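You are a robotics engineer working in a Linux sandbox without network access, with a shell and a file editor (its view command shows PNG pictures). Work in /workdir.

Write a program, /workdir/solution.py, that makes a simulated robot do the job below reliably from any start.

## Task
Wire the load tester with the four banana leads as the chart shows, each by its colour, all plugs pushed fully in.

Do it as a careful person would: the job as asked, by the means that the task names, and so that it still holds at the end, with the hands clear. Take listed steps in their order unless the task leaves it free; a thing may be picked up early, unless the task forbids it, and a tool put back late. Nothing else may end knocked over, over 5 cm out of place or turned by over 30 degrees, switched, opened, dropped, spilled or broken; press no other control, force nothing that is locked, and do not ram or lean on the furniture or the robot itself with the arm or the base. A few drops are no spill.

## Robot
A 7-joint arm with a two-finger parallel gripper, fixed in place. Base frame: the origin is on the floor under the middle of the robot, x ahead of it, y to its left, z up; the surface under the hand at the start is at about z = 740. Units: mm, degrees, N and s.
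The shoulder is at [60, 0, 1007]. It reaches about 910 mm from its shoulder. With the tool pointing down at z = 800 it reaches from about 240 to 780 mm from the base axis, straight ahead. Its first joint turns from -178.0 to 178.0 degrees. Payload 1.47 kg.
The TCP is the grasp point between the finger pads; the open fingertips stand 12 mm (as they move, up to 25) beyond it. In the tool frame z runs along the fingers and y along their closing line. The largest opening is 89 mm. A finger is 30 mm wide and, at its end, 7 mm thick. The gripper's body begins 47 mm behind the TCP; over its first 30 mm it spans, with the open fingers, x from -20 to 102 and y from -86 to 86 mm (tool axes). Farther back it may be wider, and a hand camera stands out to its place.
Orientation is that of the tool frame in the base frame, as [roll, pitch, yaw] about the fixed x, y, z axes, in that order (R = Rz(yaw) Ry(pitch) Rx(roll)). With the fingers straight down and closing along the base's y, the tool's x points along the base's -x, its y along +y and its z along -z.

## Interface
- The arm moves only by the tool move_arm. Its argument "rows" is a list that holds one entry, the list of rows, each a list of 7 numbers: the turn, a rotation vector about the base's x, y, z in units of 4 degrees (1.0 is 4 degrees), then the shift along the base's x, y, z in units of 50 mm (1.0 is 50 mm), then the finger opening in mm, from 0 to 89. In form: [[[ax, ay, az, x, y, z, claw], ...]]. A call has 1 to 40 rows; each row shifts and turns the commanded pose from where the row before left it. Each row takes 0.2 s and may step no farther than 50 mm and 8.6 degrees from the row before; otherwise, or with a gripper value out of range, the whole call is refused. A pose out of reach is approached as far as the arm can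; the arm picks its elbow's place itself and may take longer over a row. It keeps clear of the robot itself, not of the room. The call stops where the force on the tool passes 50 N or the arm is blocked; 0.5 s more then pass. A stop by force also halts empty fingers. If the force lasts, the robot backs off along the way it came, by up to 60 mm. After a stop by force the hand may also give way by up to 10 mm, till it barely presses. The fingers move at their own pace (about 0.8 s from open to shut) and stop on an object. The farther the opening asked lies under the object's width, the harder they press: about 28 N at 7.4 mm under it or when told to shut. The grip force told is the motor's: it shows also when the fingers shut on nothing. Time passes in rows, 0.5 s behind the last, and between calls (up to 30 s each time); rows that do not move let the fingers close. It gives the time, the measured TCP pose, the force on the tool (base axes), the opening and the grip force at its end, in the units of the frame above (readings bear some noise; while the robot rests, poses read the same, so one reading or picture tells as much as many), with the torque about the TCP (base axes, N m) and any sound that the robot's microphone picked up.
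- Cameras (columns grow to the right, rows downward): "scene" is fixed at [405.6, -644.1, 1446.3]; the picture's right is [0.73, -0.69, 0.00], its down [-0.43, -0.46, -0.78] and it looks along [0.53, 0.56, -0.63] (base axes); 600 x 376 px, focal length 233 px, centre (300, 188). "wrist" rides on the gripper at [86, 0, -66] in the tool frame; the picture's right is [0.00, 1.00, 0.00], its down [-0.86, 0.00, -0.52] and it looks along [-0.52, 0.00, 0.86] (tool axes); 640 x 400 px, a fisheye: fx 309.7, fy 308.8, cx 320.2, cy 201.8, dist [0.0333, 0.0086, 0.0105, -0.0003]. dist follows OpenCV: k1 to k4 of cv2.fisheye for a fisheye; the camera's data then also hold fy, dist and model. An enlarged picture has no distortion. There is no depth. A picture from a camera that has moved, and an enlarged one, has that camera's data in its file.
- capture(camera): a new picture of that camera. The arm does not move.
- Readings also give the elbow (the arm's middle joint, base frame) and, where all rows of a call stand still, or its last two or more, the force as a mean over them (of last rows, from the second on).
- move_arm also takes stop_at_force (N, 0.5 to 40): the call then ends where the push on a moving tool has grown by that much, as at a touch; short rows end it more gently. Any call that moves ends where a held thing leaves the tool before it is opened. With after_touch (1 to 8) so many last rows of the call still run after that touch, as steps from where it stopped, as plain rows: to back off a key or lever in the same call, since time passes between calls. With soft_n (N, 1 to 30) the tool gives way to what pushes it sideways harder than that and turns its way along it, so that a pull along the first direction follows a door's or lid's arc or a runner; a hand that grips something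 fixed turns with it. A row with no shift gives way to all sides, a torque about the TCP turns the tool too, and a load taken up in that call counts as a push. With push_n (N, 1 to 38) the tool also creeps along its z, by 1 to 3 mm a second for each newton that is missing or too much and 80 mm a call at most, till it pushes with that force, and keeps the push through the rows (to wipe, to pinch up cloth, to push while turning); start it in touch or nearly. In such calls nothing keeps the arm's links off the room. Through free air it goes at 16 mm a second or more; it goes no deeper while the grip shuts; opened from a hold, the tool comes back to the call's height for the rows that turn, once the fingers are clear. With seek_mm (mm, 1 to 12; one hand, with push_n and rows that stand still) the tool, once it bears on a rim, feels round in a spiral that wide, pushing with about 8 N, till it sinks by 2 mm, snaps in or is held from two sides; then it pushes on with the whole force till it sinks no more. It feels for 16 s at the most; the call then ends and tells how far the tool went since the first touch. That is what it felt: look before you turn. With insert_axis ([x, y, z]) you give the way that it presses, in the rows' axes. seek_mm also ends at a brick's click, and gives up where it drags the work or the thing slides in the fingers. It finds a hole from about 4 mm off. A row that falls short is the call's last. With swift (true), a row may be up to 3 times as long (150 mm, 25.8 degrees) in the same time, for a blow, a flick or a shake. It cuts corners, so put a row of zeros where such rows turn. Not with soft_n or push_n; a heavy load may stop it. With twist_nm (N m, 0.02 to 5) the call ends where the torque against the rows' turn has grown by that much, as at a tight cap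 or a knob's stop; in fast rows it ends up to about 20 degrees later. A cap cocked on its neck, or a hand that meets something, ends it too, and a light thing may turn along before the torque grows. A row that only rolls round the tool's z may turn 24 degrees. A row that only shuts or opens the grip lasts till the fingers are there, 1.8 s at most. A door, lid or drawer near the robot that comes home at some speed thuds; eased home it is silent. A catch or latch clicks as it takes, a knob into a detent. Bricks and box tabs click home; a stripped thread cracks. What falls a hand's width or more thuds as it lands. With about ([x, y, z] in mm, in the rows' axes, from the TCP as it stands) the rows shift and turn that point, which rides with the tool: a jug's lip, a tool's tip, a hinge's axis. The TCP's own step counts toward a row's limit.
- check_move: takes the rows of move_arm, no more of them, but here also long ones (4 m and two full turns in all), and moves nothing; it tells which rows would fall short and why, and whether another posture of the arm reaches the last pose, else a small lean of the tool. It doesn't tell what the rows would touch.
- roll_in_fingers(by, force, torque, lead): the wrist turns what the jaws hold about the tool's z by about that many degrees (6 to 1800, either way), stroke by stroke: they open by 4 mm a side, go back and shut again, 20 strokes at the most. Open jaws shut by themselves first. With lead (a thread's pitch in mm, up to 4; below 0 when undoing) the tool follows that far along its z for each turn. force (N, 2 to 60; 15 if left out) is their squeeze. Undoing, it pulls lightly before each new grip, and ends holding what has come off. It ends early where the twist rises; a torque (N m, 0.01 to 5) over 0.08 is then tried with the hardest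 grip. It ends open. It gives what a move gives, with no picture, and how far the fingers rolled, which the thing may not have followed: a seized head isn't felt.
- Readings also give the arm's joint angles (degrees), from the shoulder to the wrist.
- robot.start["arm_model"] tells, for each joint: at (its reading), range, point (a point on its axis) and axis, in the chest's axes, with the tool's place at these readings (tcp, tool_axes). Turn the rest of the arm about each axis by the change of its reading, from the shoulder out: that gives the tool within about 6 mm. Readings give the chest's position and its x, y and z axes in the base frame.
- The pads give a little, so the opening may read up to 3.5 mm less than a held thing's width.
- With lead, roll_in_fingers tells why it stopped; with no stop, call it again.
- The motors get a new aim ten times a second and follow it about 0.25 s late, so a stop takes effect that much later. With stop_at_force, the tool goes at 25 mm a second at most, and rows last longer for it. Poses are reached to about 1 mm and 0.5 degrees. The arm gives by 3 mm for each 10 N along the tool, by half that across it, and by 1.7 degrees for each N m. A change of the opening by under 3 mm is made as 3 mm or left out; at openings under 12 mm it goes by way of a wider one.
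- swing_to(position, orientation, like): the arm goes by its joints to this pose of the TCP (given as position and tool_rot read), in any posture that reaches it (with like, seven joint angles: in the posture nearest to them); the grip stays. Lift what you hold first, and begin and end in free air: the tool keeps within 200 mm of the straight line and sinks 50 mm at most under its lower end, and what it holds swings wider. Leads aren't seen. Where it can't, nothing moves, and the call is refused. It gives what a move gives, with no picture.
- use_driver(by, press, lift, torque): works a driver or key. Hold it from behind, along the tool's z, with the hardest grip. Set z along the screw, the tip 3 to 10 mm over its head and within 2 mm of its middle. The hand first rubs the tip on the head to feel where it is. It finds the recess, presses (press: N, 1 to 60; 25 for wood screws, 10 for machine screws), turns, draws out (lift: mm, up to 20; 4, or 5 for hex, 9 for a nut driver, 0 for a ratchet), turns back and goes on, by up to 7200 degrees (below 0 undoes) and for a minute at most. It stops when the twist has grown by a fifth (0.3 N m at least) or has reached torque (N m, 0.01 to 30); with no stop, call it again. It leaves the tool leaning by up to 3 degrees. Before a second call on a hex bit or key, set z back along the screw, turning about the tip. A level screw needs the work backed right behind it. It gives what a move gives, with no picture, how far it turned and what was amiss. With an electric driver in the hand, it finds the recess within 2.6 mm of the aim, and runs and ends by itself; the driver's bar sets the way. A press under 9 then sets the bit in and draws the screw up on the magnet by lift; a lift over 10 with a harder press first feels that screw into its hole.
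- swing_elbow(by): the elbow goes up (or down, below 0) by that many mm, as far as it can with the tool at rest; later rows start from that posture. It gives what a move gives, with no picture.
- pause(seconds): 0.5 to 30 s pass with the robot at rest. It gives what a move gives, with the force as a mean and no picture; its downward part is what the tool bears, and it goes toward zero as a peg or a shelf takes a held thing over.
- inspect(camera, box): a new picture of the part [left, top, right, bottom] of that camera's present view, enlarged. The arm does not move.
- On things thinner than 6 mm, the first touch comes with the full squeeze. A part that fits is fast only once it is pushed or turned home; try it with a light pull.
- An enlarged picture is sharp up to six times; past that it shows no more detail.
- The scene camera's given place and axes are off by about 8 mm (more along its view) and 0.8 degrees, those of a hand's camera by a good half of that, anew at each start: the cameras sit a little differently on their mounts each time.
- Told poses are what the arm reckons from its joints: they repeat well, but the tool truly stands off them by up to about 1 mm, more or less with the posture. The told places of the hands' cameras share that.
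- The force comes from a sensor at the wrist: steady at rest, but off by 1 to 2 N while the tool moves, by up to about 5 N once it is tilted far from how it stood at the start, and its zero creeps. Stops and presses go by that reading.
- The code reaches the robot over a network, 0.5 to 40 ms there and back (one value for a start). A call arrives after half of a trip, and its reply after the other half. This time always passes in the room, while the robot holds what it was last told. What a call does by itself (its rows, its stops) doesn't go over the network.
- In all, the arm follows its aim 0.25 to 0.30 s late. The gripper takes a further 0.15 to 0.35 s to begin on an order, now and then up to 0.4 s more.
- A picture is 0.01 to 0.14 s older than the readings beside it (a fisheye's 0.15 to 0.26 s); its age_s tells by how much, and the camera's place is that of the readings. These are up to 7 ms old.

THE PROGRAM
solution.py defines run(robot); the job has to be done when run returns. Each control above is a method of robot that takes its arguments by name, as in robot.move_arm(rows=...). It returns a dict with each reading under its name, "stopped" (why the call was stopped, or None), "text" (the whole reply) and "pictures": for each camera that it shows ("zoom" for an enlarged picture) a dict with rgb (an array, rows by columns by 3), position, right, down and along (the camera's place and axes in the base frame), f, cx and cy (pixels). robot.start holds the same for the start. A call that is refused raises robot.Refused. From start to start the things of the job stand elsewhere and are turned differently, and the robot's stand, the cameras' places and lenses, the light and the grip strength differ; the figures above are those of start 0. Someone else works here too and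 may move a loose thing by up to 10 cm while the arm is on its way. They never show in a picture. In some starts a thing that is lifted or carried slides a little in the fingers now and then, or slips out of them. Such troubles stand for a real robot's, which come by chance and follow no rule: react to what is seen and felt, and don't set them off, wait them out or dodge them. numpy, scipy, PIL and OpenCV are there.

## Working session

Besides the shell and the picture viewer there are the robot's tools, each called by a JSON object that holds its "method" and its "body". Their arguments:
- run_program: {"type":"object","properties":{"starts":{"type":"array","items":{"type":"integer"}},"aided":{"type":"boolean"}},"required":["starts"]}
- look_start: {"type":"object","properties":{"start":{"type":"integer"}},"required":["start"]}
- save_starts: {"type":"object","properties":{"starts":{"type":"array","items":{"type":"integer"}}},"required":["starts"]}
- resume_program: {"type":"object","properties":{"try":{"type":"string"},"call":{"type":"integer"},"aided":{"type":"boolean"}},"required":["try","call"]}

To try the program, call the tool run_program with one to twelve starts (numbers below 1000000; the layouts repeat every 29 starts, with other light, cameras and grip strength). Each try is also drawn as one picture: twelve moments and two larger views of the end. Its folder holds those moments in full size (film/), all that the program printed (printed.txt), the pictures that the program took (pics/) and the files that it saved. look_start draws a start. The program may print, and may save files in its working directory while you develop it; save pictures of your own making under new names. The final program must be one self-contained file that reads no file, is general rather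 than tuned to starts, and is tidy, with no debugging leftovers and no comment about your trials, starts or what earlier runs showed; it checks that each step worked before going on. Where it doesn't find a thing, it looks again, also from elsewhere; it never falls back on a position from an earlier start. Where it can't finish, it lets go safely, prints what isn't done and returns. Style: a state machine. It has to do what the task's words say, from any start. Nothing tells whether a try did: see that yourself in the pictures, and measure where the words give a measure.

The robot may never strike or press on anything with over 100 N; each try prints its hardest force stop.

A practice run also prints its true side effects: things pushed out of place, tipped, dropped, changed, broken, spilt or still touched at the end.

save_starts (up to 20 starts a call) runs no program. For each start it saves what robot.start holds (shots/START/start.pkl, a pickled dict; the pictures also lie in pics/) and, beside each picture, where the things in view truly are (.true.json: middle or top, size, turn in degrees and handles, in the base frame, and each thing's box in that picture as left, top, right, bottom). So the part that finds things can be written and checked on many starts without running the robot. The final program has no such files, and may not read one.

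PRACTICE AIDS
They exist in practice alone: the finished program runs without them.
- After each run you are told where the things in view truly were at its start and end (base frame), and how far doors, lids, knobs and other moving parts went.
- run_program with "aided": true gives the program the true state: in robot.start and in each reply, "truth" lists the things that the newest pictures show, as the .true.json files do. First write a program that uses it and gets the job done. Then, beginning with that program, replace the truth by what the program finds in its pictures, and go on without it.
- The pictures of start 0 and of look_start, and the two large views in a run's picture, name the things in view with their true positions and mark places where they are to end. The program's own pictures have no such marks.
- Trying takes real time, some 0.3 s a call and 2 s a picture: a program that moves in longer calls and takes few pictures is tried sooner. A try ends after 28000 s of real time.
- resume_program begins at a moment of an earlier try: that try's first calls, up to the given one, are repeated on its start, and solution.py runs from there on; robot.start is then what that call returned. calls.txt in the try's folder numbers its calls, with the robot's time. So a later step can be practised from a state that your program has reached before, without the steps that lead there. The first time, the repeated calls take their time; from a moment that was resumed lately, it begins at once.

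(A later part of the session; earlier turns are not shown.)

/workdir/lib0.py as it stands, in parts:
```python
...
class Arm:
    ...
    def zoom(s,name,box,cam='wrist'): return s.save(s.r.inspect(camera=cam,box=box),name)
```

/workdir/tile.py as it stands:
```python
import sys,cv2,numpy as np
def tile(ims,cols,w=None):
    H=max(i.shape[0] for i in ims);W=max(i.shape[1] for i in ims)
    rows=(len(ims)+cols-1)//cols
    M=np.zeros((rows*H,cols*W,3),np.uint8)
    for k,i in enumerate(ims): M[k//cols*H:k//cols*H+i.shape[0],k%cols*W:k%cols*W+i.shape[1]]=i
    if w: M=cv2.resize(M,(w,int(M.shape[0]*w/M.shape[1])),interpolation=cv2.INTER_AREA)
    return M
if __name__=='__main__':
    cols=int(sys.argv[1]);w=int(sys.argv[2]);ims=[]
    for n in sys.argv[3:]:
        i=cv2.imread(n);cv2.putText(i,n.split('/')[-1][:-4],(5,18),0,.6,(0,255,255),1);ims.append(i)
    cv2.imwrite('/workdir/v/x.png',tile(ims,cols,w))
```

{"method": "run_program", "body": {"starts": [19,20,21,22,23,24,25,26,27,28]}}

```text
start 19: the program ran to its end; ended at 596 s after 408 calls; force stops 0; side effects: none; picture: runs/030_start19/film.png
truly, at the start (base frame, mm): blue banana lead middle [387.0, 240.0, 743.0]; blue banana plug middle [483.0, 319.0, 746.0], turned 117.0 degrees; blue banana plug middle [507.0, 273.0, 746.0], turned 117.0 degrees; red banana lead middle [442.0, 145.0, 743.0]; red banana plug middle [532.0, 231.0, 746.0], turned 122.0 degrees; red banana plug middle [560.0, 187.0, 746.0], turned 122.0 degrees; black banana lead middle [569.0, 4.0, 743.0]; black banana plug middle [576.0, 128.0, 746.0], turned 165.0 degrees; black banana plug middle [626.0, 115.0, 746.0], turned 165.0 degrees; yellow banana lead middle [663.0, -69.0, 743.0]; yellow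 banana plug middle [682.0, 55.0, 746.0], turned 159.0 degrees; yellow banana plug middle [730.0, 36.0, 746.0], turned 159.0 degrees
truly, at the end (base frame, mm): blue banana lead middle [653.0, 38.0, 771.0]; blue banana plug middle [710.0, 145.0, 780.0], turned 135.0 degrees; blue banana plug middle [748.0, 106.0, 780.0], turned -45.0 degrees; red banana lead middle [477.0, 207.0, 760.0]; red banana plug middle [547.0, 307.0, 780.0], turned 135.0 degrees; red banana plug middle [586.0, 268.0, 780.0], turned 135.0 degrees; black banana lead middle [510.0, 193.0, 764.0]; black banana plug middle [505.0, 350.0, 780.0], turned 135.0 degrees; black banana plug middle [667.0, 187.0, 780.0], turned 135.0 degrees; yellow banana lead middle [633.0, 71.0, 762.0]; yellow banana plug middle [628.0, 226.0, 780.0], turned 135.0 degrees; yellow banana plug middle [791.0, 63.0, 780.0], turned 135.0 degrees; wiring chart middle [777.0, 355.0, 873.0], turned -45.0 degrees
All eight plugs are fully in.

start 20: the program ran to its end; ended at 682 s after 447 calls; force stops 0; side effects: none; picture: runs/030_start20/film.png
truly, at the start (base frame, mm): blue banana lead middle [318.0, 287.0, 743.0]; blue banana plug middle [409.0, 373.0, 746.0], turned 121.0 degrees; blue banana plug middle [436.0, 329.0, 746.0], turned 121.0 degrees; red banana lead middle [513.0, 106.0, 744.0]; red banana plug middle [507.0, 225.0, 746.0], turned 162.0 degrees; red banana plug middle [576.0, 225.0, 746.0], turned 163.0 degrees; black banana lead middle [524.0, 61.0, 743.0]; black banana plug middle [592.0, 178.0, 746.0], turned 135.0 degrees; black banana plug middle [629.0, 114.0, 746.0], turned 139.0 degrees; yellow banana lead middle [578.0, 5.0, 743.0]; yellow banana plug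 middle [665.0, 94.0, 746.0], turned 123.0 degrees; yellow banana plug middle [694.0, 51.0, 746.0], turned 123.0 degrees
truly, at the end (base frame, mm): blue banana lead middle [615.0, 74.0, 772.0]; blue banana plug middle [674.0, 180.0, 780.0], turned 135.0 degrees; blue banana plug middle [713.0, 141.0, 780.0], turned -45.0 degrees; red banana lead middle [441.0, 243.0, 760.0]; red banana plug middle [512.0, 343.0, 780.0], turned 135.0 degrees; red banana plug middle [550.0, 304.0, 780.0], turned 135.0 degrees; black banana lead middle [474.0, 229.0, 764.0]; black banana plug middle [469.0, 385.0, 780.0], turned 135.0 degrees; black banana plug middle [632.0, 222.0, 780.0], turned 135.0 degrees; yellow banana lead middle [598.0, 106.0, 762.0]; yellow banana plug middle [593.0, 261.0, 780.0], turned 135.0 degrees; yellow banana plug middle [755.0, 99.0, 780.0], turned 135.0 degrees; wiring chart middle [746.0, 381.0, 873.0], turned -44.0 degrees
All eight plugs are fully in.

start 21: the program ran to its end; ended at 979 s after 637 calls; force stops 0; side effects: none; picture: runs/030_start21/film.png
truly, at the start (base frame, mm): blue banana lead middle [361.0, 278.0, 743.0]; blue banana plug middle [398.0, 397.0, 746.0], turned 151.0 degrees; blue banana plug middle [443.0, 372.0, 746.0], turned 151.0 degrees; red banana lead middle [427.0, 337.0, 744.0]; red banana plug middle [510.0, 427.0, 746.0], turned 129.0 degrees; red banana plug middle [543.0, 387.0, 746.0], turned 129.0 degrees; black banana lead middle [519.0, 243.0, 743.0]; black banana plug middle [594.0, 345.0, 746.0], turned 131.0 degrees; black banana plug middle [625.0, 304.0, 746.0], turned 135.0 degrees; yellow banana lead middle [494.0, 151.0, 743.0]; yellow banana plug middle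 [552.0, 261.0, 746.0], turned 139.0 degrees; yellow banana plug middle [601.0, 222.0, 746.0], turned 134.0 degrees; red scrap tray middle [730.0, 23.0, 755.0], turned -45.0 degrees
truly, at the end (base frame, mm): blue banana lead middle [563.0, 268.0, 759.0]; blue banana plug middle [639.0, 357.0, 780.0], turned 135.0 degrees; blue banana plug middle [678.0, 318.0, 780.0], turned 135.0 degrees; red banana lead middle [402.0, 425.0, 759.0]; red banana plug middle [476.0, 519.0, 780.0], turned 135.0 degrees; red banana plug middle [515.0, 480.0, 780.0], turned 135.0 degrees; black banana lead middle [441.0, 404.0, 763.0]; black banana plug middle [434.0, 562.0, 780.0], turned 135.0 degrees; black banana plug middle [596.0, 399.0, 780.0], turned 135.0 degrees; yellow banana lead middle [563.0, 281.0, 764.0]; yellow banana plug middle [558.0, 438.0, 780.0], turned 135.0 degrees; yellow banana plug middle [720.0, 275.0, 780.0], turned 135.0 degrees; wiring chart middle [733.0, 539.0, 873.0], turned -45.0 degrees
All eight plugs are fully in.

start 22: the program ran to its end; ended at 651 s after 434 calls; force stops 0; side effects: none; picture: runs/030_start22/film.png
truly, at the start (base frame, mm): blue banana lead middle [260.0, 267.0, 743.0]; blue banana plug middle [358.0, 344.0, 746.0], turned 116.0 degrees; blue banana plug middle [381.0, 297.0, 746.0], turned 116.0 degrees; red banana lead middle [440.0, 195.0, 743.0]; red banana plug middle [509.0, 299.0, 746.0], turned 135.0 degrees; red banana plug middle [546.0, 262.0, 746.0], turned 135.0 degrees; black banana lead middle [504.0, 115.0, 743.0]; black banana plug middle [595.0, 201.0, 746.0], turned 122.0 degrees; black banana plug middle [622.0, 157.0, 746.0], turned 122.0 degrees; yellow banana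 lead middle [629.0, -16.0, 743.0]; yellow banana plug middle [681.0, 98.0, 746.0], turned 144.0 degrees; yellow banana plug middle [723.0, 67.0, 746.0], turned 144.0 degrees
truly, at the end (base frame, mm): blue banana lead middle [574.0, 120.0, 764.0]; blue banana plug middle [639.0, 215.0, 780.0], turned 135.0 degrees; blue banana plug middle [678.0, 176.0, 780.0], turned -46.0 degrees; red banana lead middle [406.0, 278.0, 760.0]; red banana plug middle [476.0, 378.0, 780.0], turned 135.0 degrees; red banana plug middle [515.0, 339.0, 780.0], turned 135.0 degrees; black banana lead middle [439.0, 264.0, 764.0]; black banana plug middle [434.0, 420.0, 780.0], turned 135.0 degrees; black banana plug middle [596.0, 258.0, 780.0], turned 135.0 degrees; yellow banana lead middle [572.0, 146.0, 771.0]; yellow banana plug middle [720.0, 134.0, 780.0], turned 135.0 degrees; yellow banana plug middle [557.0, 297.0, 780.0], turned 135.0 degrees; wiring chart middle [715.0, 416.0, 873.0], turned -45.0 degrees
All eight plugs are fully in.

start 23: the program ran to its end; ended at 643 s after 443 calls; force stops 0; side effects: none; picture: runs/030_start23/film.png
truly, at the start (base frame, mm): blue banana lead middle [304.0, 236.0, 744.0]; blue banana plug middle [342.0, 357.0, 746.0], turned 153.0 degrees; blue banana plug middle [381.0, 332.0, 746.0], turned 146.0 degrees; red banana lead middle [344.0, 218.0, 743.0]; red banana plug middle [428.0, 312.0, 746.0], turned 126.0 degrees; red banana plug middle [456.0, 269.0, 746.0], turned 133.0 degrees; black banana lead middle [440.0, 163.0, 743.0]; black banana plug middle [509.0, 267.0, 746.0], turned 135.0 degrees; black banana plug middle [546.0, 230.0, 746.0], turned 135.0 degrees; yellow banana lead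 middle [495.0, 31.0, 743.0]; yellow banana plug middle [576.0, 126.0, 746.0], turned 127.0 degrees; yellow banana plug middle [608.0, 85.0, 746.0], turned 127.0 degrees; wiring chart middle [680.0, 451.0, 873.0], turned -45.0 degrees
truly, at the end (base frame, mm): blue banana lead middle [561.0, 138.0, 761.0]; blue banana plug middle [604.0, 251.0, 780.0], turned 135.0 degrees; blue banana plug middle [642.0, 212.0, 780.0], turned 135.0 degrees; red banana lead middle [371.0, 313.0, 760.0]; red banana plug middle [441.0, 413.0, 780.0], turned 135.0 degrees; red banana plug middle [480.0, 374.0, 780.0], turned 135.0 degrees; black banana lead middle [404.0, 300.0, 763.0]; black banana plug middle [398.0, 456.0, 780.0], turned 135.0 degrees; black banana plug middle [561.0, 293.0, 780.0], turned 135.0 degrees; yellow banana lead middle [529.0, 176.0, 760.0]; yellow banana plug middle [522.0, 332.0, 780.0], turned 135.0 degrees; yellow banana plug middle [685.0, 169.0, 780.0], turned 135.0 degrees; wiring chart middle [680.0, 451.0, 873.0], turned -45.0 degrees
All eight plugs are fully in.

start 24: the program ran to its end; ended at 994 s after 674 calls; force stops 0; side effects: none; picture: runs/030_start24/film.png
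truly, at the start (base frame, mm): blue banana lead middle [363.0, 265.0, 744.0]; blue banana plug middle [425.0, 374.0, 746.0], turned 140.0 degrees; blue banana plug middle [463.0, 340.0, 746.0], turned 135.0 degrees; red banana lead middle [414.0, 260.0, 745.0]; red banana plug middle [544.0, 284.0, 746.0], turned 92.0 degrees; red banana plug middle [526.0, 239.0, 746.0], turned 102.0 degrees; black banana lead middle [555.0, 88.0, 743.0]; yellow banana lead middle [609.0, -11.0, 743.0]; brass thumb nut middle [186.0, 433.0, 752.0], turned 135.0 degrees; orange terminal plug middle [240.0, 516.0, 759.0], turned 135.0 degrees; blue capacitor middle [281.0, 557.0, 772.0], turned 135.0 degrees; brass thumb nut middle [144.0, 476.0, 752.0], turned 135.0 degrees; capacitor block middle [281.0, 557.0, 747.0], turned -45.0 degrees; blue capacitor middle [324.0, 600.0, 772.0], turned 135.0 degrees; square rectifier middle [87.0, 525.0, 749.0], turned -45.0 degrees; finned heat sink middle [27.0, 585.0, 750.0], turned -45.0 degrees
truly, at the end (base frame, mm): blue banana lead middle [626.0, 138.0, 769.0]; blue banana plug middle [674.0, 250.0, 780.0], turned 135.0 degrees; blue banana plug middle [713.0, 212.0, 780.0], turned -46.0 degrees; red banana lead middle [442.0, 313.0, 760.0]; red banana plug middle [512.0, 413.0, 780.0], turned 135.0 degrees; red banana plug middle [550.0, 374.0, 780.0], turned 135.0 degrees; black banana lead middle [476.0, 299.0, 763.0]; black banana plug middle [469.0, 456.0, 780.0], turned 135.0 degrees; black banana plug middle [632.0, 293.0, 780.0], turned 135.0 degrees; yellow banana lead middle [599.0, 176.0, 761.0]; yellow banana plug middle [593.0, 332.0, 780.0], turned 135.0 degrees; yellow banana plug middle [756.0, 169.0, 780.0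], turned 135.0 degrees; wiring chart middle [751.0, 451.0, 873.0], turned -45.0 degrees
All eight plugs are fully in.

start 25: the program ran to its end; ended at 606 s after 404 calls; force stops 0; side effects: none; picture: runs/030_start25/film.png
truly, at the start (base frame, mm): blue banana lead middle [326.0, 232.0, 743.0]; blue banana plug middle [405.0, 329.0, 746.0], turned 129.0 degrees; blue banana plug middle [438.0, 289.0, 746.0], turned 128.0 degrees; red banana lead middle [432.0, 254.0, 743.0]; red banana plug middle [485.0, 367.0, 746.0], turned 143.0 degrees; red banana plug middle [527.0, 336.0, 746.0], turned 143.0 degrees; black banana lead middle [518.0, 97.0, 743.0]; black banana plug middle [570.0, 211.0, 746.0], turned 144.0 degrees; black banana plug middle [611.0, 180.0, 746.0], turned 144.0 degrees; yellow banana lead middle [625.0, 65.0, 743.0]; yellow banana plug middle [700.0, 165.0, 746.0], turned 131.0 degrees; yellow banana plug middle [734.0, 126.0, 746.0], turned 131.0 degrees
truly, at the end (base frame, mm): blue banana lead middle [644.0, 148.0, 765.0]; blue banana plug middle [674.0, 251.0, 780.0], turned 135.0 degrees; blue banana plug middle [713.0, 212.0, 780.0], turned 135.0 degrees; red banana lead middle [441.0, 314.0, 760.0]; red banana plug middle [512.0, 413.0, 780.0], turned 135.0 degrees; red banana plug middle [550.0, 374.0, 780.0], turned 135.0 degrees; black banana lead middle [475.0, 300.0, 764.0]; black banana plug middle [469.0, 456.0, 780.0], turned 135.0 degrees; black banana plug middle [632.0, 293.0, 780.0], turned 135.0 degrees; yellow banana lead middle [610.0, 166.0, 786.0]; yellow banana plug middle [593.0, 332.0, 780.0], turned 135.0 degrees; yellow banana plug middle [756.0, 169.0, 780.0],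 turned 135.0 degrees; wiring chart middle [751.0, 451.0, 873.0], turned -45.0 degrees
All eight plugs are fully in.

start 26: the program ran to its end; ended at 1093 s after 695 calls; force stops 0; side effects: none; picture: runs/030_start26/film.png
truly, at the start (base frame, mm): blue banana lead middle [319.0, -44.0, 743.0]; blue banana plug middle [439.0, -11.0, 746.0], turned 93.0 degrees; blue banana plug middle [442.0, -63.0, 746.0], turned 93.0 degrees; red banana lead middle [348.0, -222.0, 744.0]; red banana plug middle [466.0, -158.0, 746.0], turned 111.0 degrees; red banana plug middle [458.0, -206.0, 746.0], turned 119.0 degrees; black banana lead middle [394.0, -260.0, 745.0]; black banana plug middle [519.0, -254.0, 746.0], turned 83.0 degrees; black banana plug middle [509.0, -304.0, 746.0], turned 82.0 degrees; yellow banana lead middle [309.0, -297.0, 743.0]; yellow banana plug middle [425.0, -338.0, 746.0], turned 59.0 degrees; yellow banana plug middle [400.0, -384.0, 746.0], turned 60.0 degrees; wiring chart middle [742.0, -214.0, 873.0], turned -90.0 degrees; blue capacitor middle [493.0, 195.0, 772.0], turned 90.0 degrees; orange terminal plug middle [435.0, 195.0, 759.0], turned 90.0 degrees; brass thumb nut middle [338.0, 175.0, 752.0], turned 90.0 degrees
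truly, at the end (base frame, mm): blue banana lead middle [438.0, -321.0, 769.0]; blue banana plug middle [554.0, -299.0, 780.0], turned 90.0 degrees; blue banana plug middle [554.0, -354.0, 780.0], turned -91.0 degrees; red banana lead middle [440.0, -125.0, 758.0]; red banana plug middle [554.0, -69.0, 780.0], turned 90.0 degrees; red banana plug middle [554.0, -124.0, 780.0], turned 90.0 degrees; black banana lead middle [481.0, -140.0, 774.0]; black banana plug middle [554.0, -10.0, 780.0], turned 91.0 degrees; black banana plug middle [554.0, -239.0, 780.0], turned 90.0 degrees; yellow banana lead middle [475.0, -257.0, 773.0]; yellow banana plug middle [554.0, -184.0, 780.0], turned 90.0 degrees; yellow banana plug middle [554.0, -414.0, 780.0], turned 89.0 degrees; wiring chart middle [742.0, -214.0, 873.0], turned -90.0 degrees
All eight plugs are fully in.

start 27: the program ran to its end; ended at 634 s after 436 calls; force stops 0; side effects: none; picture: runs/030_start27/film.png
truly, at the start (base frame, mm): blue banana lead middle [286.0, 305.0, 743.0]; blue banana plug middle [345.0, 415.0, 746.0], turned 140.0 degrees; blue banana plug middle [385.0, 382.0, 746.0], turned 140.0 degrees; red banana lead middle [376.0, 202.0, 743.0]; red banana plug middle [417.0, 319.0, 746.0], turned 153.0 degrees; red banana plug middle [454.0, 298.0, 746.0], turned 149.0 degrees; black banana lead middle [435.0, 121.0, 743.0]; black banana plug middle [500.0, 218.0, 746.0], turned 129.0 degrees; black banana plug middle [554.0, 184.0, 746.0], turned 125.0 degrees; yellow banana lead middle [535.0, 29.0, 743.0]; yellow banana plug middle [597.0, 138.0, 746.0], turned 138.0 degrees; yellow banana plug middle [636.0, 103.0, 746.0], turned 138.0 degrees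; brass thumb nut middle [115.0, 433.0, 752.0], turned 135.0 degrees; orange terminal plug middle [170.0, 516.0, 759.0], turned 135.0 degrees; blue capacitor middle [211.0, 557.0, 772.0], turned 135.0 degrees; brass thumb nut middle [73.0, 476.0, 752.0], turned 135.0 degrees
truly, at the end (base frame, mm): blue banana lead middle [545.0, 144.0, 772.0]; blue banana plug middle [604.0, 251.0, 780.0], turned 135.0 degrees; blue banana plug middle [642.0, 212.0, 780.0], turned -45.0 degrees; red banana lead middle [370.0, 315.0, 760.0]; red banana plug middle [441.0, 413.0, 780.0], turned 135.0 degrees; red banana plug middle [480.0, 374.0, 780.0], turned 135.0 degrees; black banana lead middle [404.0, 300.0, 764.0]; black banana plug middle [399.0, 456.0, 780.0], turned 135.0 degrees; black banana plug middle [561.0, 293.0, 780.0], turned 135.0 degrees; yellow banana lead middle [528.0, 176.0, 762.0]; yellow banana plug middle [522.0, 332.0, 780.0], turned 135.0 degrees; yellow banana plug middle [685.0, 169.0, 780.0], turned 135.0 degrees; wiring chart middle [680.0, 451.0, 873.0], turned -45.0 degrees
All eight plugs are fully in.

start 28: the program ran to its end; ended at 686 s after 468 calls; force stops 0; side effects: none; picture: runs/030_start28/film.png
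truly, at the start (base frame, mm): blue banana lead middle [319.0, 150.0, 743.0]; blue banana plug middle [400.0, 250.0, 746.0], turned 132.0 degrees; blue banana plug middle [420.0, 214.0, 746.0], turned 139.0 degrees; red banana lead middle [373.0, 213.0, 743.0]; red banana plug middle [432.0, 323.0, 746.0], turned 137.0 degrees; red banana plug middle [472.0, 290.0, 746.0], turned 136.0 degrees; black banana lead middle [484.0, 59.0, 744.0]; black banana plug middle [527.0, 176.0, 746.0], turned 149.0 degrees; black banana plug middle [571.0, 148.0, 746.0], turned 142.0 degrees; yellow banana lead middle [538.0, 60.0, 743.0]; yellow banana plug middle [640.0, 133.0, 746.0], turned 114.0 degrees; yellow banana plug middle [661.0, 85.0, 746.0], turned 115.0 degrees
truly, at the end (base frame, mm): blue banana lead middle [568.0, 124.0, 760.0]; blue banana plug middle [678.0, 176.0, 780.0], turned 135.0 degrees; blue banana plug middle [639.0, 215.0, 780.0], turned 135.0 degrees; red banana lead middle [407.0, 277.0, 760.0]; red banana plug middle [476.0, 378.0, 780.0], turned 135.0 degrees; red banana plug middle [515.0, 339.0, 780.0], turned 135.0 degrees; black banana lead middle [439.0, 264.0, 764.0]; black banana plug middle [434.0, 420.0, 780.0], turned 135.0 degrees; black banana plug middle [596.0, 258.0, 780.0], turned 135.0 degrees; yellow banana lead middle [563.0, 140.0, 765.0]; yellow banana plug middle [558.0, 297.0, 780.0], turned 135.0 degrees; yellow banana plug middle [720.0, 134.0, 780.0], turned 135.0 degrees; wiring chart middle [715.0, 416.0, 873.0], turned -45.0 degrees
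All eight plugs are fully in.
```

```bash
cd /workdir && cat > t24.py <<'E'
import glob,cv2,numpy as np
from tile import tile
ims=[]
for s in range(19,29):
    Z=sorted(glob.glob(f'runs/030_start{s}/pics/*zoom.png'),key=lambda f:int(f.split('/')[-1].split('_')[0]))
    c=cv2.resize(cv2.imread(Z[0])[::-1,::-1],(480,228))
    row=np.hstack([cv2.resize(cv2.imread(f)[::-1,::-1],(120,120)) for f in Z[-4:]])
    im=np.vstack([c,row]).copy();cv2.putText(im,str(s),(5,20),0,.6,(0,255,0),2);ims.append(im)
cv2.imwrite('v/x.png',tile(ims,4))
E
python3 t24.py; cat runs/030_start26/printed.txt; md5sum solution.py
```

```text
All eight plugs are fully in.
b6651b4f31fba9a0cc3841a3f3fbc5e9  solution.py
```

View /workdir/v/x.png

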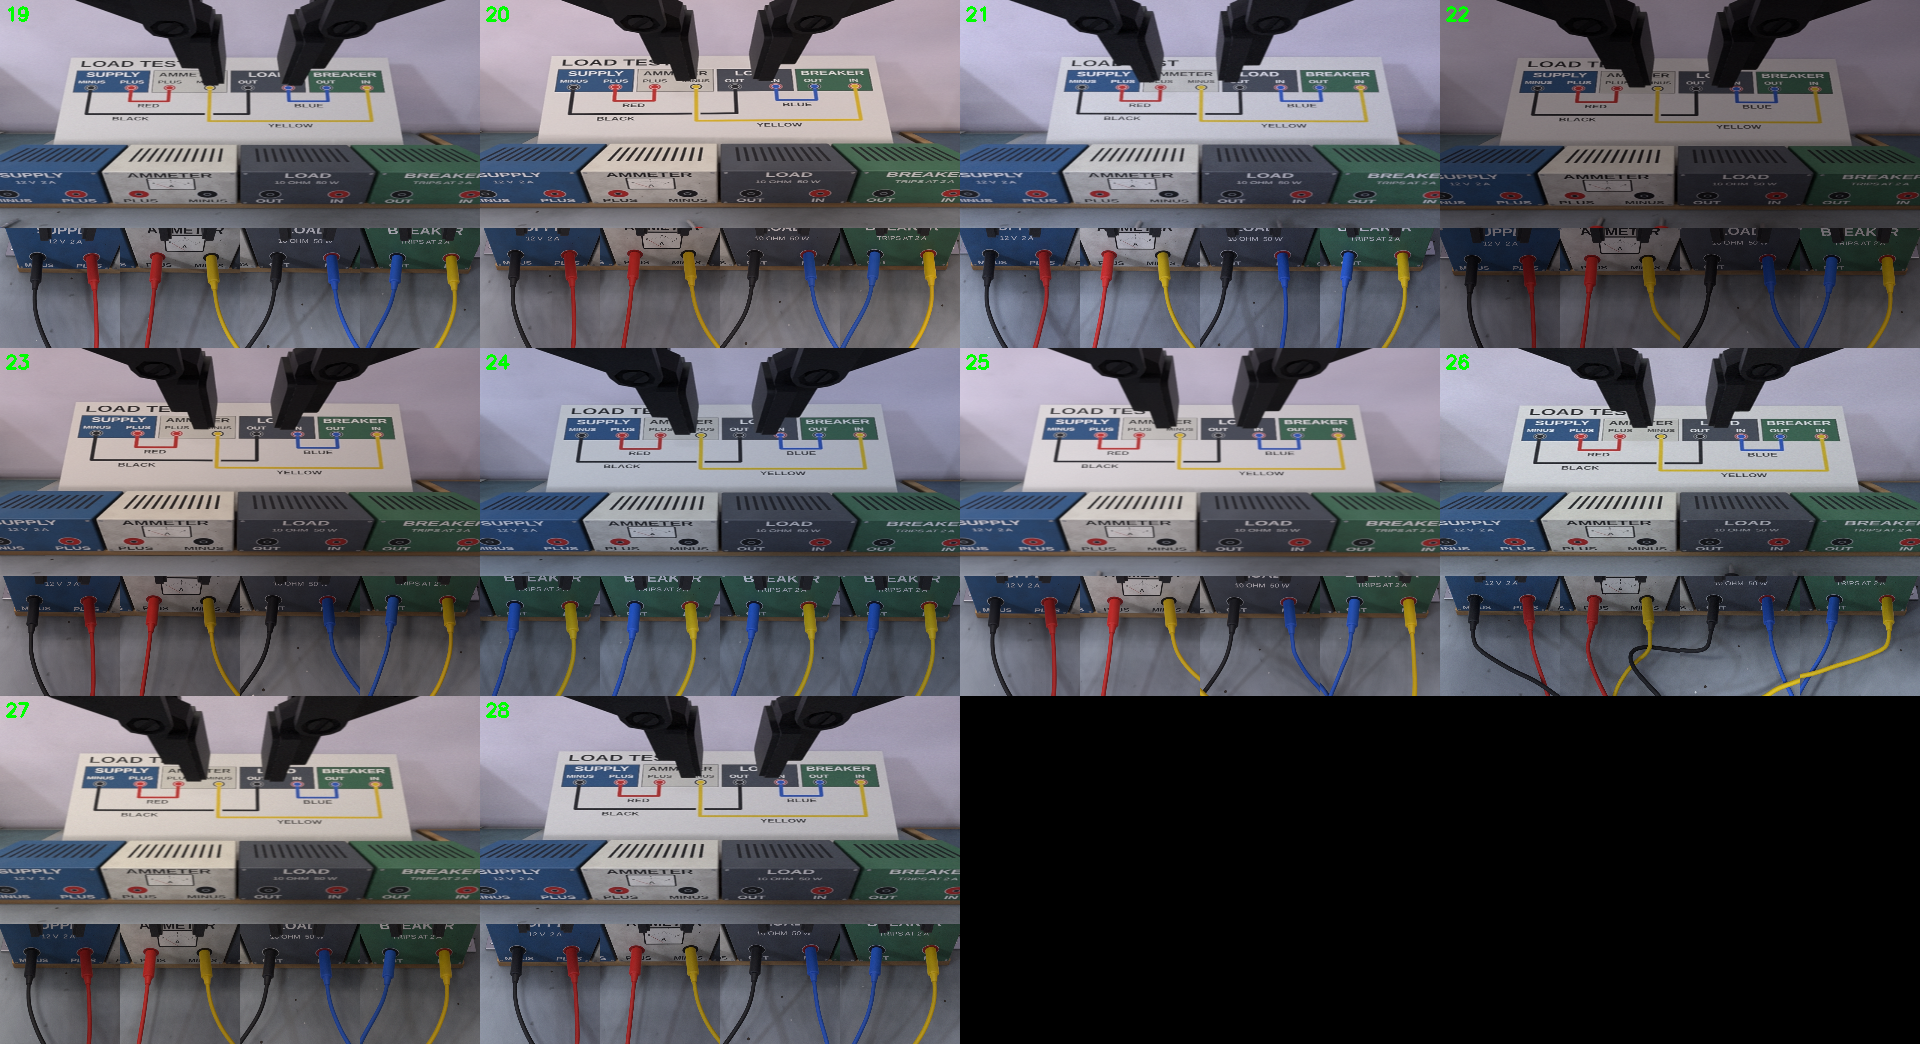

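View /workdir/runs/030_start26/film.png

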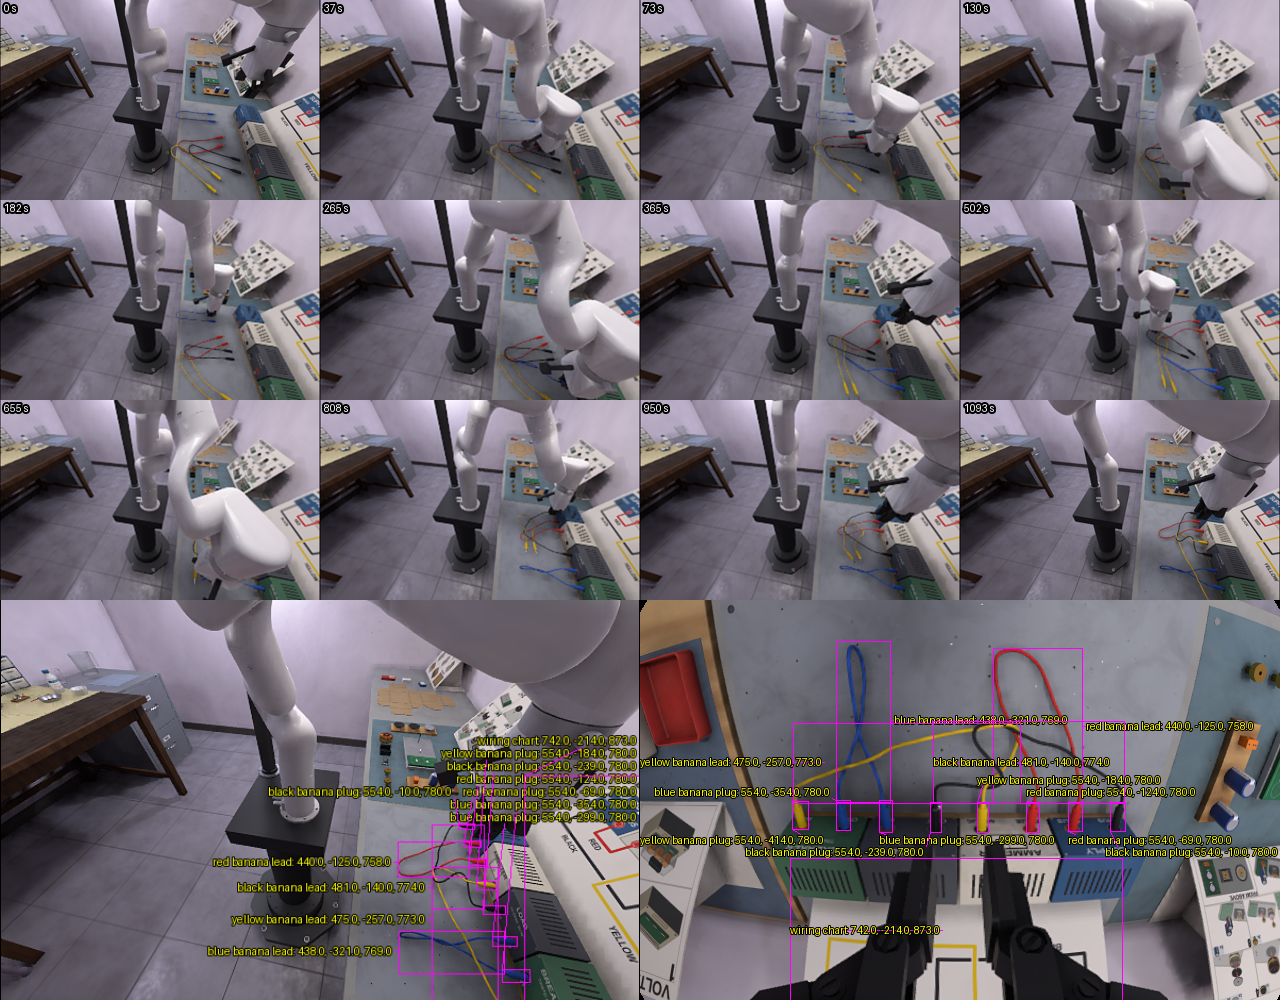

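```bash
cd /workdir && for s in $(seq 19 28); do echo $s $(cut -d' ' -f4- runs/030_start$s/calls.txt | sed 's/[0-9.]\+/N/g' | cut -c1-90 | sort | uniq -c | tr '\n' ';'); done | cut -c1-400
```

```text
19 16 capture; 23 inspect; 367 move_arm; 2 swing_to;
20 18 capture; 25 inspect; 402 move_arm; 2 swing_to;
21 34 capture; 37 inspect; 558 move_arm; 8 swing_to;
22 17 capture; 24 inspect; 390 move_arm; 3 swing_to;
23 16 capture; 27 inspect; 394 move_arm; 6 swing_to;
24 27 capture; 37 inspect; 603 move_arm; 7 swing_to;
25 17 capture; 24 inspect; 361 move_arm; 2 swing_to;
26 32 capture; 40 inspect; 617 move_arm; 6 swing_to;
27 17 capture; 25 inspect; 389 move_arm; 5 swing_to;
28 19 capture; 26 inspect; 421 move_arm; 2 swing_to;
```

{"method": "run_program", "body": {"starts": [108,111,113,115,137,140,142,144,95,96]}}

```text
start 108: the program ran to its end; ended at 910 s after 587 calls; force stops 0; side effects: none; picture: runs/031_start108/film.png
truly, at the start (base frame, mm): blue banana lead middle [361.0, 278.0, 743.0]; blue banana plug middle [398.0, 397.0, 746.0], turned 151.0 degrees; blue banana plug middle [443.0, 372.0, 746.0], turned 151.0 degrees; red banana lead middle [427.0, 337.0, 744.0]; red banana plug middle [510.0, 427.0, 746.0], turned 129.0 degrees; red banana plug middle [543.0, 387.0, 746.0], turned 129.0 degrees; black banana lead middle [519.0, 243.0, 743.0]; black banana plug middle [594.0, 345.0, 746.0], turned 131.0 degrees; black banana plug middle [625.0, 304.0, 746.0], turned 135.0 degrees; yellow banana lead middle [494.0, 151.0, 743.0]; yellow banana plug middle [552.0, 261.0, 746.0], turned 139.0 degrees; yellow banana plug middle [601.0, 222.0, 746.0], turned 134.0 degrees
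truly, at the end (base frame, mm): blue banana lead middle [557.0, 312.0, 783.0]; blue banana plug middle [678.0, 318.0, 780.0], turned 134.0 degrees; blue banana plug middle [639.0, 357.0, 780.0], turned 135.0 degrees; red banana lead middle [461.0, 398.0, 779.0]; red banana plug middle [476.0, 519.0, 780.0], turned 136.0 degrees; red banana plug middle [515.0, 480.0, 780.0], turned 135.0 degrees; black banana lead middle [442.0, 405.0, 759.0]; black banana plug middle [434.0, 562.0, 780.0], turned 135.0 degrees; black banana plug middle [596.0, 399.0, 780.0], turned 135.0 degrees; yellow banana lead middle [563.0, 283.0, 761.0]; yellow banana plug middle [558.0, 438.0, 780.0], turned 135.0 degrees; yellow banana plug middle [720.0, 275.0, 780.0], turned 135.0 degrees; wiring chart middle [733.0, 539.0, 873.0], turned -45.0 degrees
All eight plugs are fully in.

start 111: the program ran to its end; ended at 731 s after 486 calls; force stops 0; side effects: none; picture: runs/031_start111/film.png
truly, at the start (base frame, mm): blue banana lead middle [363.0, 265.0, 744.0]; blue banana plug middle [425.0, 374.0, 746.0], turned 140.0 degrees; blue banana plug middle [463.0, 340.0, 746.0], turned 135.0 degrees; red banana lead middle [414.0, 260.0, 745.0]; red banana plug middle [544.0, 284.0, 746.0], turned 92.0 degrees; red banana plug middle [526.0, 239.0, 746.0], turned 102.0 degrees; black banana lead middle [555.0, 88.0, 743.0]; black banana plug middle [599.0, 205.0, 746.0], turned 147.0 degrees; black banana plug middle [642.0, 177.0, 746.0], turned 147.0 degrees; yellow banana lead middle [609.0, -11.0, 743.0]; yellow banana plug middle [639.0, 111.0, 746.0], turned 154.0 degrees; yellow banana plug middle [686.0, 88.0, 746.0], turned 154.0 degrees
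truly, at the end (base frame, mm): blue banana lead middle [618.0, 145.0, 768.0]; blue banana plug middle [674.0, 251.0, 780.0], turned 135.0 degrees; blue banana plug middle [713.0, 212.0, 780.0], turned 135.0 degrees; red banana lead middle [463.0, 304.0, 779.0]; red banana plug middle [512.0, 413.0, 780.0], turned 135.0 degrees; red banana plug middle [550.0, 374.0, 780.0], turned 135.0 degrees; black banana lead middle [476.0, 300.0, 760.0]; black banana plug middle [469.0, 456.0, 780.0], turned 135.0 degrees; black banana plug middle [632.0, 293.0, 780.0], turned 135.0 degrees; yellow banana lead middle [599.0, 176.0, 762.0]; yellow banana plug middle [593.0, 332.0, 780.0], turned 135.0 degrees; yellow banana plug middle [756.0, 169.0, 780.0], turned 135.0 degrees; wiring chart middle [751.0, 451.0, 873.0], turned -45.0 degrees
All eight plugs are fully in.

start 113: the program ran to its end; ended at 778 s after 519 calls; force stops 0; side effects: none; picture: runs/031_start113/film.png
truly, at the start (base frame, mm): blue banana lead middle [319.0, -44.0, 743.0]; blue banana plug middle [439.0, -11.0, 746.0], turned 93.0 degrees; blue banana plug middle [442.0, -63.0, 746.0], turned 93.0 degrees; red banana lead middle [347.0, -222.0, 744.0]; red banana plug middle [466.0, -158.0, 746.0], turned 111.0 degrees; red banana plug middle [458.0, -206.0, 746.0], turned 119.0 degrees; black banana lead middle [393.0, -260.0, 745.0]; black banana plug middle [519.0, -254.0, 746.0], turned 83.0 degrees; black banana plug middle [509.0, -304.0, 746.0], turned 82.0 degrees; yellow banana lead middle [308.0, -297.0, 743.0]; yellow banana plug middle [425.0, -338.0, 746.0], turned 59.0 degrees; yellow banana plug middle [400.0, -384.0, 746.0], turned 60.0 degrees
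truly, at the end (base frame, mm): blue banana lead middle [483.0, -361.0, 768.0]; blue banana plug middle [554.0, -300.0, 780.0], turned 90.0 degrees; blue banana plug middle [554.0, -354.0, 780.0], turned -90.0 degrees; red banana lead middle [460.0, -131.0, 762.0]; red banana plug middle [554.0, -70.0, 780.0], turned 90.0 degrees; red banana plug middle [554.0, -124.0, 780.0], turned 90.0 degrees; black banana lead middle [461.0, -132.0, 768.0]; black banana plug middle [554.0, -10.0, 780.0], turned 90.0 degrees; black banana plug middle [554.0, -239.0, 780.0], turned 90.0 degrees; yellow banana lead middle [475.0, -274.0, 763.0]; yellow banana plug middle [554.0, -414.0, 780.0], turned 90.0 degrees; yellow banana plug middle [554.0, -185.0, 780.0], turned 90.0 degrees; wiring chart middle [742.0, -214.0, 873.0], turned -90.0 degrees
All eight plugs are fully in.

start 115: the program ran to its end; ended at 648 s after 453 calls; force stops 0; side effects: none; picture: runs/031_start115/film.png
truly, at the start (base frame, mm): blue banana lead middle [319.0, 150.0, 743.0]; blue banana plug middle [400.0, 250.0, 746.0], turned 132.0 degrees; blue banana plug middle [420.0, 214.0, 746.0], turned 139.0 degrees; red banana lead middle [373.0, 213.0, 743.0]; red banana plug middle [432.0, 323.0, 746.0], turned 137.0 degrees; red banana plug middle [472.0, 290.0, 746.0], turned 136.0 degrees; black banana lead middle [484.0, 59.0, 744.0]; black banana plug middle [527.0, 176.0, 746.0], turned 149.0 degrees; black banana plug middle [571.0, 148.0, 746.0], turned 142.0 degrees; yellow banana lead middle [538.0, 60.0, 743.0]; yellow banana plug middle [640.0, 133.0, 746.0], turned 114.0 degrees; yellow banana plug middle [661.0, 85.0, 746.0], turned 115.0 degrees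; red scrap tray middle [730.0, -118.0, 755.0], turned -45.0 degrees
truly, at the end (base frame, mm): blue banana lead middle [571.0, 122.0, 760.0]; blue banana plug middle [678.0, 176.0, 780.0], turned 135.0 degrees; blue banana plug middle [639.0, 215.0, 780.0], turned 135.0 degrees; red banana lead middle [416.0, 269.0, 759.0]; red banana plug middle [476.0, 378.0, 780.0], turned 135.0 degrees; red banana plug middle [515.0, 339.0, 780.0], turned 135.0 degrees; black banana lead middle [439.0, 264.0, 764.0]; black banana plug middle [434.0, 420.0, 780.0], turned 135.0 degrees; black banana plug middle [596.0, 258.0, 780.0], turned 135.0 degrees; yellow banana lead middle [562.0, 140.0, 765.0]; yellow banana plug middle [558.0, 297.0, 780.0], turned 135.0 degrees; yellow banana plug middle [720.0, 134.0, 780.0], turned 135.0 degrees; wiring chart middle [715.0, 416.0, 873.0], turned -45.0 degrees
All eight plugs are fully in.

start 137: the program ran to its end; ended at 1158 s after 752 calls; force stops 0; side effects: none; picture: runs/031_start137/film.png
truly, at the start (base frame, mm): blue banana lead middle [361.0, 278.0, 743.0]; blue banana plug middle [398.0, 397.0, 746.0], turned 151.0 degrees; blue banana plug middle [443.0, 372.0, 746.0], turned 151.0 degrees; red banana lead middle [427.0, 337.0, 744.0]; red banana plug middle [510.0, 427.0, 746.0], turned 129.0 degrees; red banana plug middle [543.0, 387.0, 746.0], turned 129.0 degrees; black banana lead middle [519.0, 243.0, 743.0]; black banana plug middle [594.0, 345.0, 746.0], turned 131.0 degrees; black banana plug middle [625.0, 304.0, 746.0], turned 135.0 degrees; yellow banana lead middle [494.0, 151.0, 743.0]; yellow banana plug middle [552.0, 261.0, 746.0], turned 139.0 degrees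; yellow banana plug middle [601.0, 222.0, 746.0], turned 134.0 degrees
truly, at the end (base frame, mm): blue banana lead middle [572.0, 266.0, 770.0]; blue banana plug middle [639.0, 357.0, 780.0], turned 135.0 degrees; blue banana plug middle [678.0, 318.0, 780.0], turned 135.0 degrees; red banana lead middle [403.0, 425.0, 759.0]; red banana plug middle [476.0, 519.0, 780.0], turned 135.0 degrees; red banana plug middle [515.0, 480.0, 780.0], turned 135.0 degrees; black banana lead middle [443.0, 417.0, 762.0]; black banana plug middle [434.0, 562.0, 780.0], turned 135.0 degrees; black banana plug middle [596.0, 399.0, 780.0], turned 135.0 degrees; yellow banana lead middle [561.0, 282.0, 786.0]; yellow banana plug middle [558.0, 438.0, 780.0], turned 135.0 degrees; yellow banana plug middle [720.0, 276.0, 780.0], turned 135.0 degrees; wiring chart middle [733.0, 539.0, 873.0], turned -45.0 degrees
All eight plugs are fully in.

start 140: the program ran to its end; ended at 803 s after 527 calls; force stops 0; side effects: none; picture: runs/031_start140/film.png
truly, at the start (base frame, mm): blue banana lead middle [363.0, 265.0, 744.0]; blue banana plug middle [425.0, 374.0, 746.0], turned 140.0 degrees; blue banana plug middle [463.0, 340.0, 746.0], turned 135.0 degrees; red banana lead middle [414.0, 260.0, 745.0]; red banana plug middle [544.0, 284.0, 746.0], turned 92.0 degrees; red banana plug middle [526.0, 239.0, 746.0], turned 102.0 degrees; black banana lead middle [555.0, 88.0, 743.0]; black banana plug middle [599.0, 205.0, 746.0], turned 147.0 degrees; black banana plug middle [642.0, 177.0, 746.0], turned 147.0 degrees; yellow banana lead middle [609.0, -11.0, 743.0]; yellow banana plug middle [639.0, 111.0, 746.0], turned 154.0 degrees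; yellow banana plug middle [686.0, 88.0, 746.0], turned 154.0 degrees; brass thumb nut middle [186.0, 433.0, 752.0], turned 135.0 degrees; brass thumb nut middle [144.0, 476.0, 752.0], turned 135.0 degrees; orange terminal plug middle [240.0, 516.0, 759.0], turned 135.0 degrees; blue capacitor middle [281.0, 557.0, 772.0], turned 135.0 degrees
truly, at the end (base frame, mm): blue banana lead middle [640.0, 136.0, 765.0]; blue banana plug middle [674.0, 251.0, 780.0], turned 135.0 degrees; blue banana plug middle [713.0, 212.0, 780.0], turned 135.0 degrees; red banana lead middle [442.0, 313.0, 760.0]; red banana plug middle [512.0, 413.0, 780.0], turned 135.0 degrees; red banana plug middle [550.0, 374.0, 780.0], turned 135.0 degrees; black banana lead middle [475.0, 300.0, 764.0]; black banana plug middle [469.0, 456.0, 780.0], turned 135.0 degrees; black banana plug middle [632.0, 293.0, 780.0], turned 135.0 degrees; yellow banana lead middle [598.0, 177.0, 761.0]; yellow banana plug middle [593.0, 332.0, 780.0], turned 135.0 degrees; yellow banana plug middle [756.0, 169.0, 780.0], turned 135.0 degrees; wiring chart middle [751.0, 451.0, 873.0], turned -45.0 degrees
All eight plugs are fully in.

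start 142: the program ran to its end; ended at 782 s after 513 calls; force stops 0; side effects: none; picture: runs/031_start142/film.png
truly, at the start (base frame, mm): blue banana lead middle [319.0, -44.0, 743.0]; blue banana plug middle [439.0, -11.0, 746.0], turned 93.0 degrees; blue banana plug middle [442.0, -63.0, 746.0], turned 93.0 degrees; red banana lead middle [348.0, -222.0, 744.0]; red banana plug middle [466.0, -158.0, 746.0], turned 111.0 degrees; red banana plug middle [458.0, -206.0, 746.0], turned 119.0 degrees; black banana lead middle [394.0, -260.0, 745.0]; black banana plug middle [519.0, -254.0, 746.0], turned 83.0 degrees; black banana plug middle [509.0, -304.0, 746.0], turned 82.0 degrees; yellow banana lead middle [309.0, -297.0, 743.0]; yellow banana plug middle [425.0, -338.0, 746.0], turned 59.0 degrees; yellow banana plug middle [400.0, -384.0, 746.0], turned 60.0 degrees; wiring chart middle [742.0, -214.0, 873.0], turned -90.0 degrees; blue capacitor middle [493.0, 195.0, 772.0], turned 90.0 degrees; orange terminal plug middle [435.0, 195.0, 759.0], turned 90.0 degrees; brass thumb nut middle [338.0, 175.0, 752.0], turned 90.0 degrees
truly, at the end (base frame, mm): blue banana lead middle [481.0, -359.0, 768.0]; blue banana plug middle [554.0, -299.0, 780.0], turned 90.0 degrees; blue banana plug middle [554.0, -354.0, 780.0], turned -90.0 degrees; red banana lead middle [460.0, -129.0, 762.0]; red banana plug middle [554.0, -69.0, 780.0], turned 90.0 degrees; red banana plug middle [554.0, -124.0, 780.0], turned 90.0 degrees; black banana lead middle [462.0, -130.0, 769.0]; black banana plug middle [554.0, -9.0, 780.0], turned 90.0 degrees; black banana plug middle [554.0, -239.0, 780.0], turned 90.0 degrees; yellow banana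 lead middle [476.0, -272.0, 763.0]; yellow banana plug middle [554.0, -414.0, 780.0], turned 90.0 degrees; yellow banana plug middle [554.0, -184.0, 780.0], turned 90.0 degrees; wiring chart middle [742.0, -214.0, 873.0], turned -90.0 degrees
All eight plugs are fully in.

start 144: the program ran to its end; ended at 690 s after 469 calls; force stops 0; side effects: none; picture: runs/031_start144/film.png
truly, at the start (base frame, mm): blue banana lead middle [319.0, 150.0, 743.0]; blue banana plug middle [400.0, 250.0, 746.0], turned 132.0 degrees; blue banana plug middle [420.0, 214.0, 746.0], turned 139.0 degrees; red banana lead middle [373.0, 213.0, 743.0]; red banana plug middle [432.0, 323.0, 746.0], turned 137.0 degrees; red banana plug middle [472.0, 290.0, 746.0], turned 136.0 degrees; black banana lead middle [484.0, 59.0, 744.0]; black banana plug middle [527.0, 176.0, 746.0], turned 149.0 degrees; black banana plug middle [571.0, 148.0, 746.0], turned 142.0 degrees; yellow banana lead middle [538.0, 60.0, 743.0]; yellow banana plug middle [640.0, 133.0, 746.0], turned 114.0 degrees; yellow banana plug middle [661.0, 85.0, 746.0], turned 115.0 degrees
truly, at the end (base frame, mm): blue banana lead middle [568.0, 125.0, 760.0]; blue banana plug middle [678.0, 176.0, 780.0], turned 135.0 degrees; blue banana plug middle [639.0, 215.0, 780.0], turned 135.0 degrees; red banana lead middle [415.0, 269.0, 760.0]; red banana plug middle [476.0, 378.0, 780.0], turned 135.0 degrees; red banana plug middle [515.0, 339.0, 780.0], turned 135.0 degrees; black banana lead middle [439.0, 264.0, 764.0]; black banana plug middle [434.0, 420.0, 780.0], turned 135.0 degrees; black banana plug middle [596.0, 258.0, 780.0], turned 135.0 degrees; yellow banana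 lead middle [563.0, 140.0, 765.0]; yellow banana plug middle [558.0, 297.0, 780.0], turned 135.0 degrees; yellow banana plug middle [720.0, 134.0, 780.0], turned 135.0 degrees; wiring chart middle [715.0, 416.0, 873.0], turned -45.0 degrees
All eight plugs are fully in.

start 95: the program ran to its end; ended at 985 s after 657 calls; force stops 0; side effects: none; picture: runs/031_start95/film.png
truly, at the start (base frame, mm): blue banana lead middle [365.0, 198.0, 742.0]; blue banana plug middle [378.0, 322.0, 746.0], turned 162.0 degrees; blue banana plug middle [427.0, 306.0, 746.0], turned 162.0 degrees; red banana lead middle [420.0, 274.0, 746.0]; red banana plug middle [502.0, 365.0, 746.0], turned 128.0 degrees; red banana plug middle [534.0, 324.0, 746.0], turned 128.0 degrees; black banana lead middle [550.0, 131.0, 743.0]; black banana plug middle [617.0, 236.0, 746.0], turned 135.0 degrees; black banana plug middle [654.0, 199.0, 746.0], turned 135.0 degrees; yellow banana lead middle [594.0, 64.0, 743.0]; yellow banana plug middle [670.0, 163.0, 746.0], turned 130.0 degrees; yellow banana plug middle [704.0, 124.0, 746.0], turned 130.0 degrees
truly, at the end (base frame, mm): blue banana lead middle [652.0, 129.0, 763.0]; blue banana plug middle [674.0, 250.0, 780.0], turned 136.0 degrees; blue banana plug middle [713.0, 212.0, 780.0], turned 135.0 degrees; red banana lead middle [440.0, 318.0, 760.0]; red banana plug middle [512.0, 413.0, 780.0], turned 135.0 degrees; red banana plug middle [550.0, 374.0, 780.0], turned 135.0 degrees; black banana lead middle [474.0, 300.0, 765.0]; black banana plug middle [469.0, 456.0, 780.0], turned 135.0 degrees; black banana plug middle [632.0, 293.0, 780.0], turned 135.0 degrees; yellow banana lead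 middle [600.0, 175.0, 763.0]; yellow banana plug middle [593.0, 332.0, 780.0], turned 135.0 degrees; yellow banana plug middle [755.0, 169.0, 780.0], turned 135.0 degrees; wiring chart middle [751.0, 451.0, 873.0], turned -45.0 degrees
All eight plugs are fully in.

start 96: the program ran to its end; ended at 1120 s after 728 calls; force stops 0; side effects: none; picture: runs/031_start96/film.png
truly, at the start (base frame, mm): blue banana lead middle [322.0, 201.0, 741.0]; blue banana plug middle [386.0, 308.0, 746.0], turned 138.0 degrees; blue banana plug middle [428.0, 269.0, 746.0], turned 134.0 degrees; red banana lead middle [427.0, 236.0, 744.0]; red banana plug middle [482.0, 341.0, 746.0], turned 136.0 degrees; red banana plug middle [533.0, 314.0, 746.0], turned 135.0 degrees; black banana lead middle [515.0, 154.0, 743.0]; black banana plug middle [576.0, 263.0, 746.0], turned 139.0 degrees; black banana plug middle [615.0, 229.0, 746.0], turned 139.0 degrees; yellow banana lead middle [576.0, 88.0, 743.0]; yellow banana plug middle [673.0, 167.0, 746.0], turned 117.0 degrees; yellow banana plug middle [696.0, 121.0, 746.0], turned 117.0 degrees; blue capacitor middle [281.0, 557.0, 772.0], turned 135.0 degrees; orange terminal plug middle [240.0, 516.0, 759.0], turned 135.0 degrees; brass thumb nut middle [186.0, 433.0, 752.0], turned 135.0 degrees; blue capacitor middle [324.0, 600.0, 772.0], turned 135.0 degrees
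truly, at the end (base frame, mm): blue banana lead middle [608.0, 147.0, 766.0]; blue banana plug middle [674.0, 251.0, 780.0], turned 135.0 degrees; blue banana plug middle [713.0, 212.0, 780.0], turned 134.0 degrees; red banana lead middle [442.0, 313.0, 760.0]; red banana plug middle [512.0, 413.0, 780.0], turned 135.0 degrees; red banana plug middle [550.0, 374.0, 780.0], turned 135.0 degrees; black banana lead middle [475.0, 298.0, 764.0]; black banana plug middle [469.0, 456.0, 780.0], turned 135.0 degrees; black banana plug middle [632.0, 293.0, 780.0], turned 135.0 degrees; yellow banana lead middle [599.0, 176.0, 761.0]; yellow banana plug middle [593.0, 332.0, 780.0], turned 135.0 degrees; yellow banana plug middle [755.0, 169.0, 780.0], turned 135.0 degrees; wiring chart middle [749.0, 447.0, 873.0], turned -46.0 degrees
All eight plugs are fully in.
```

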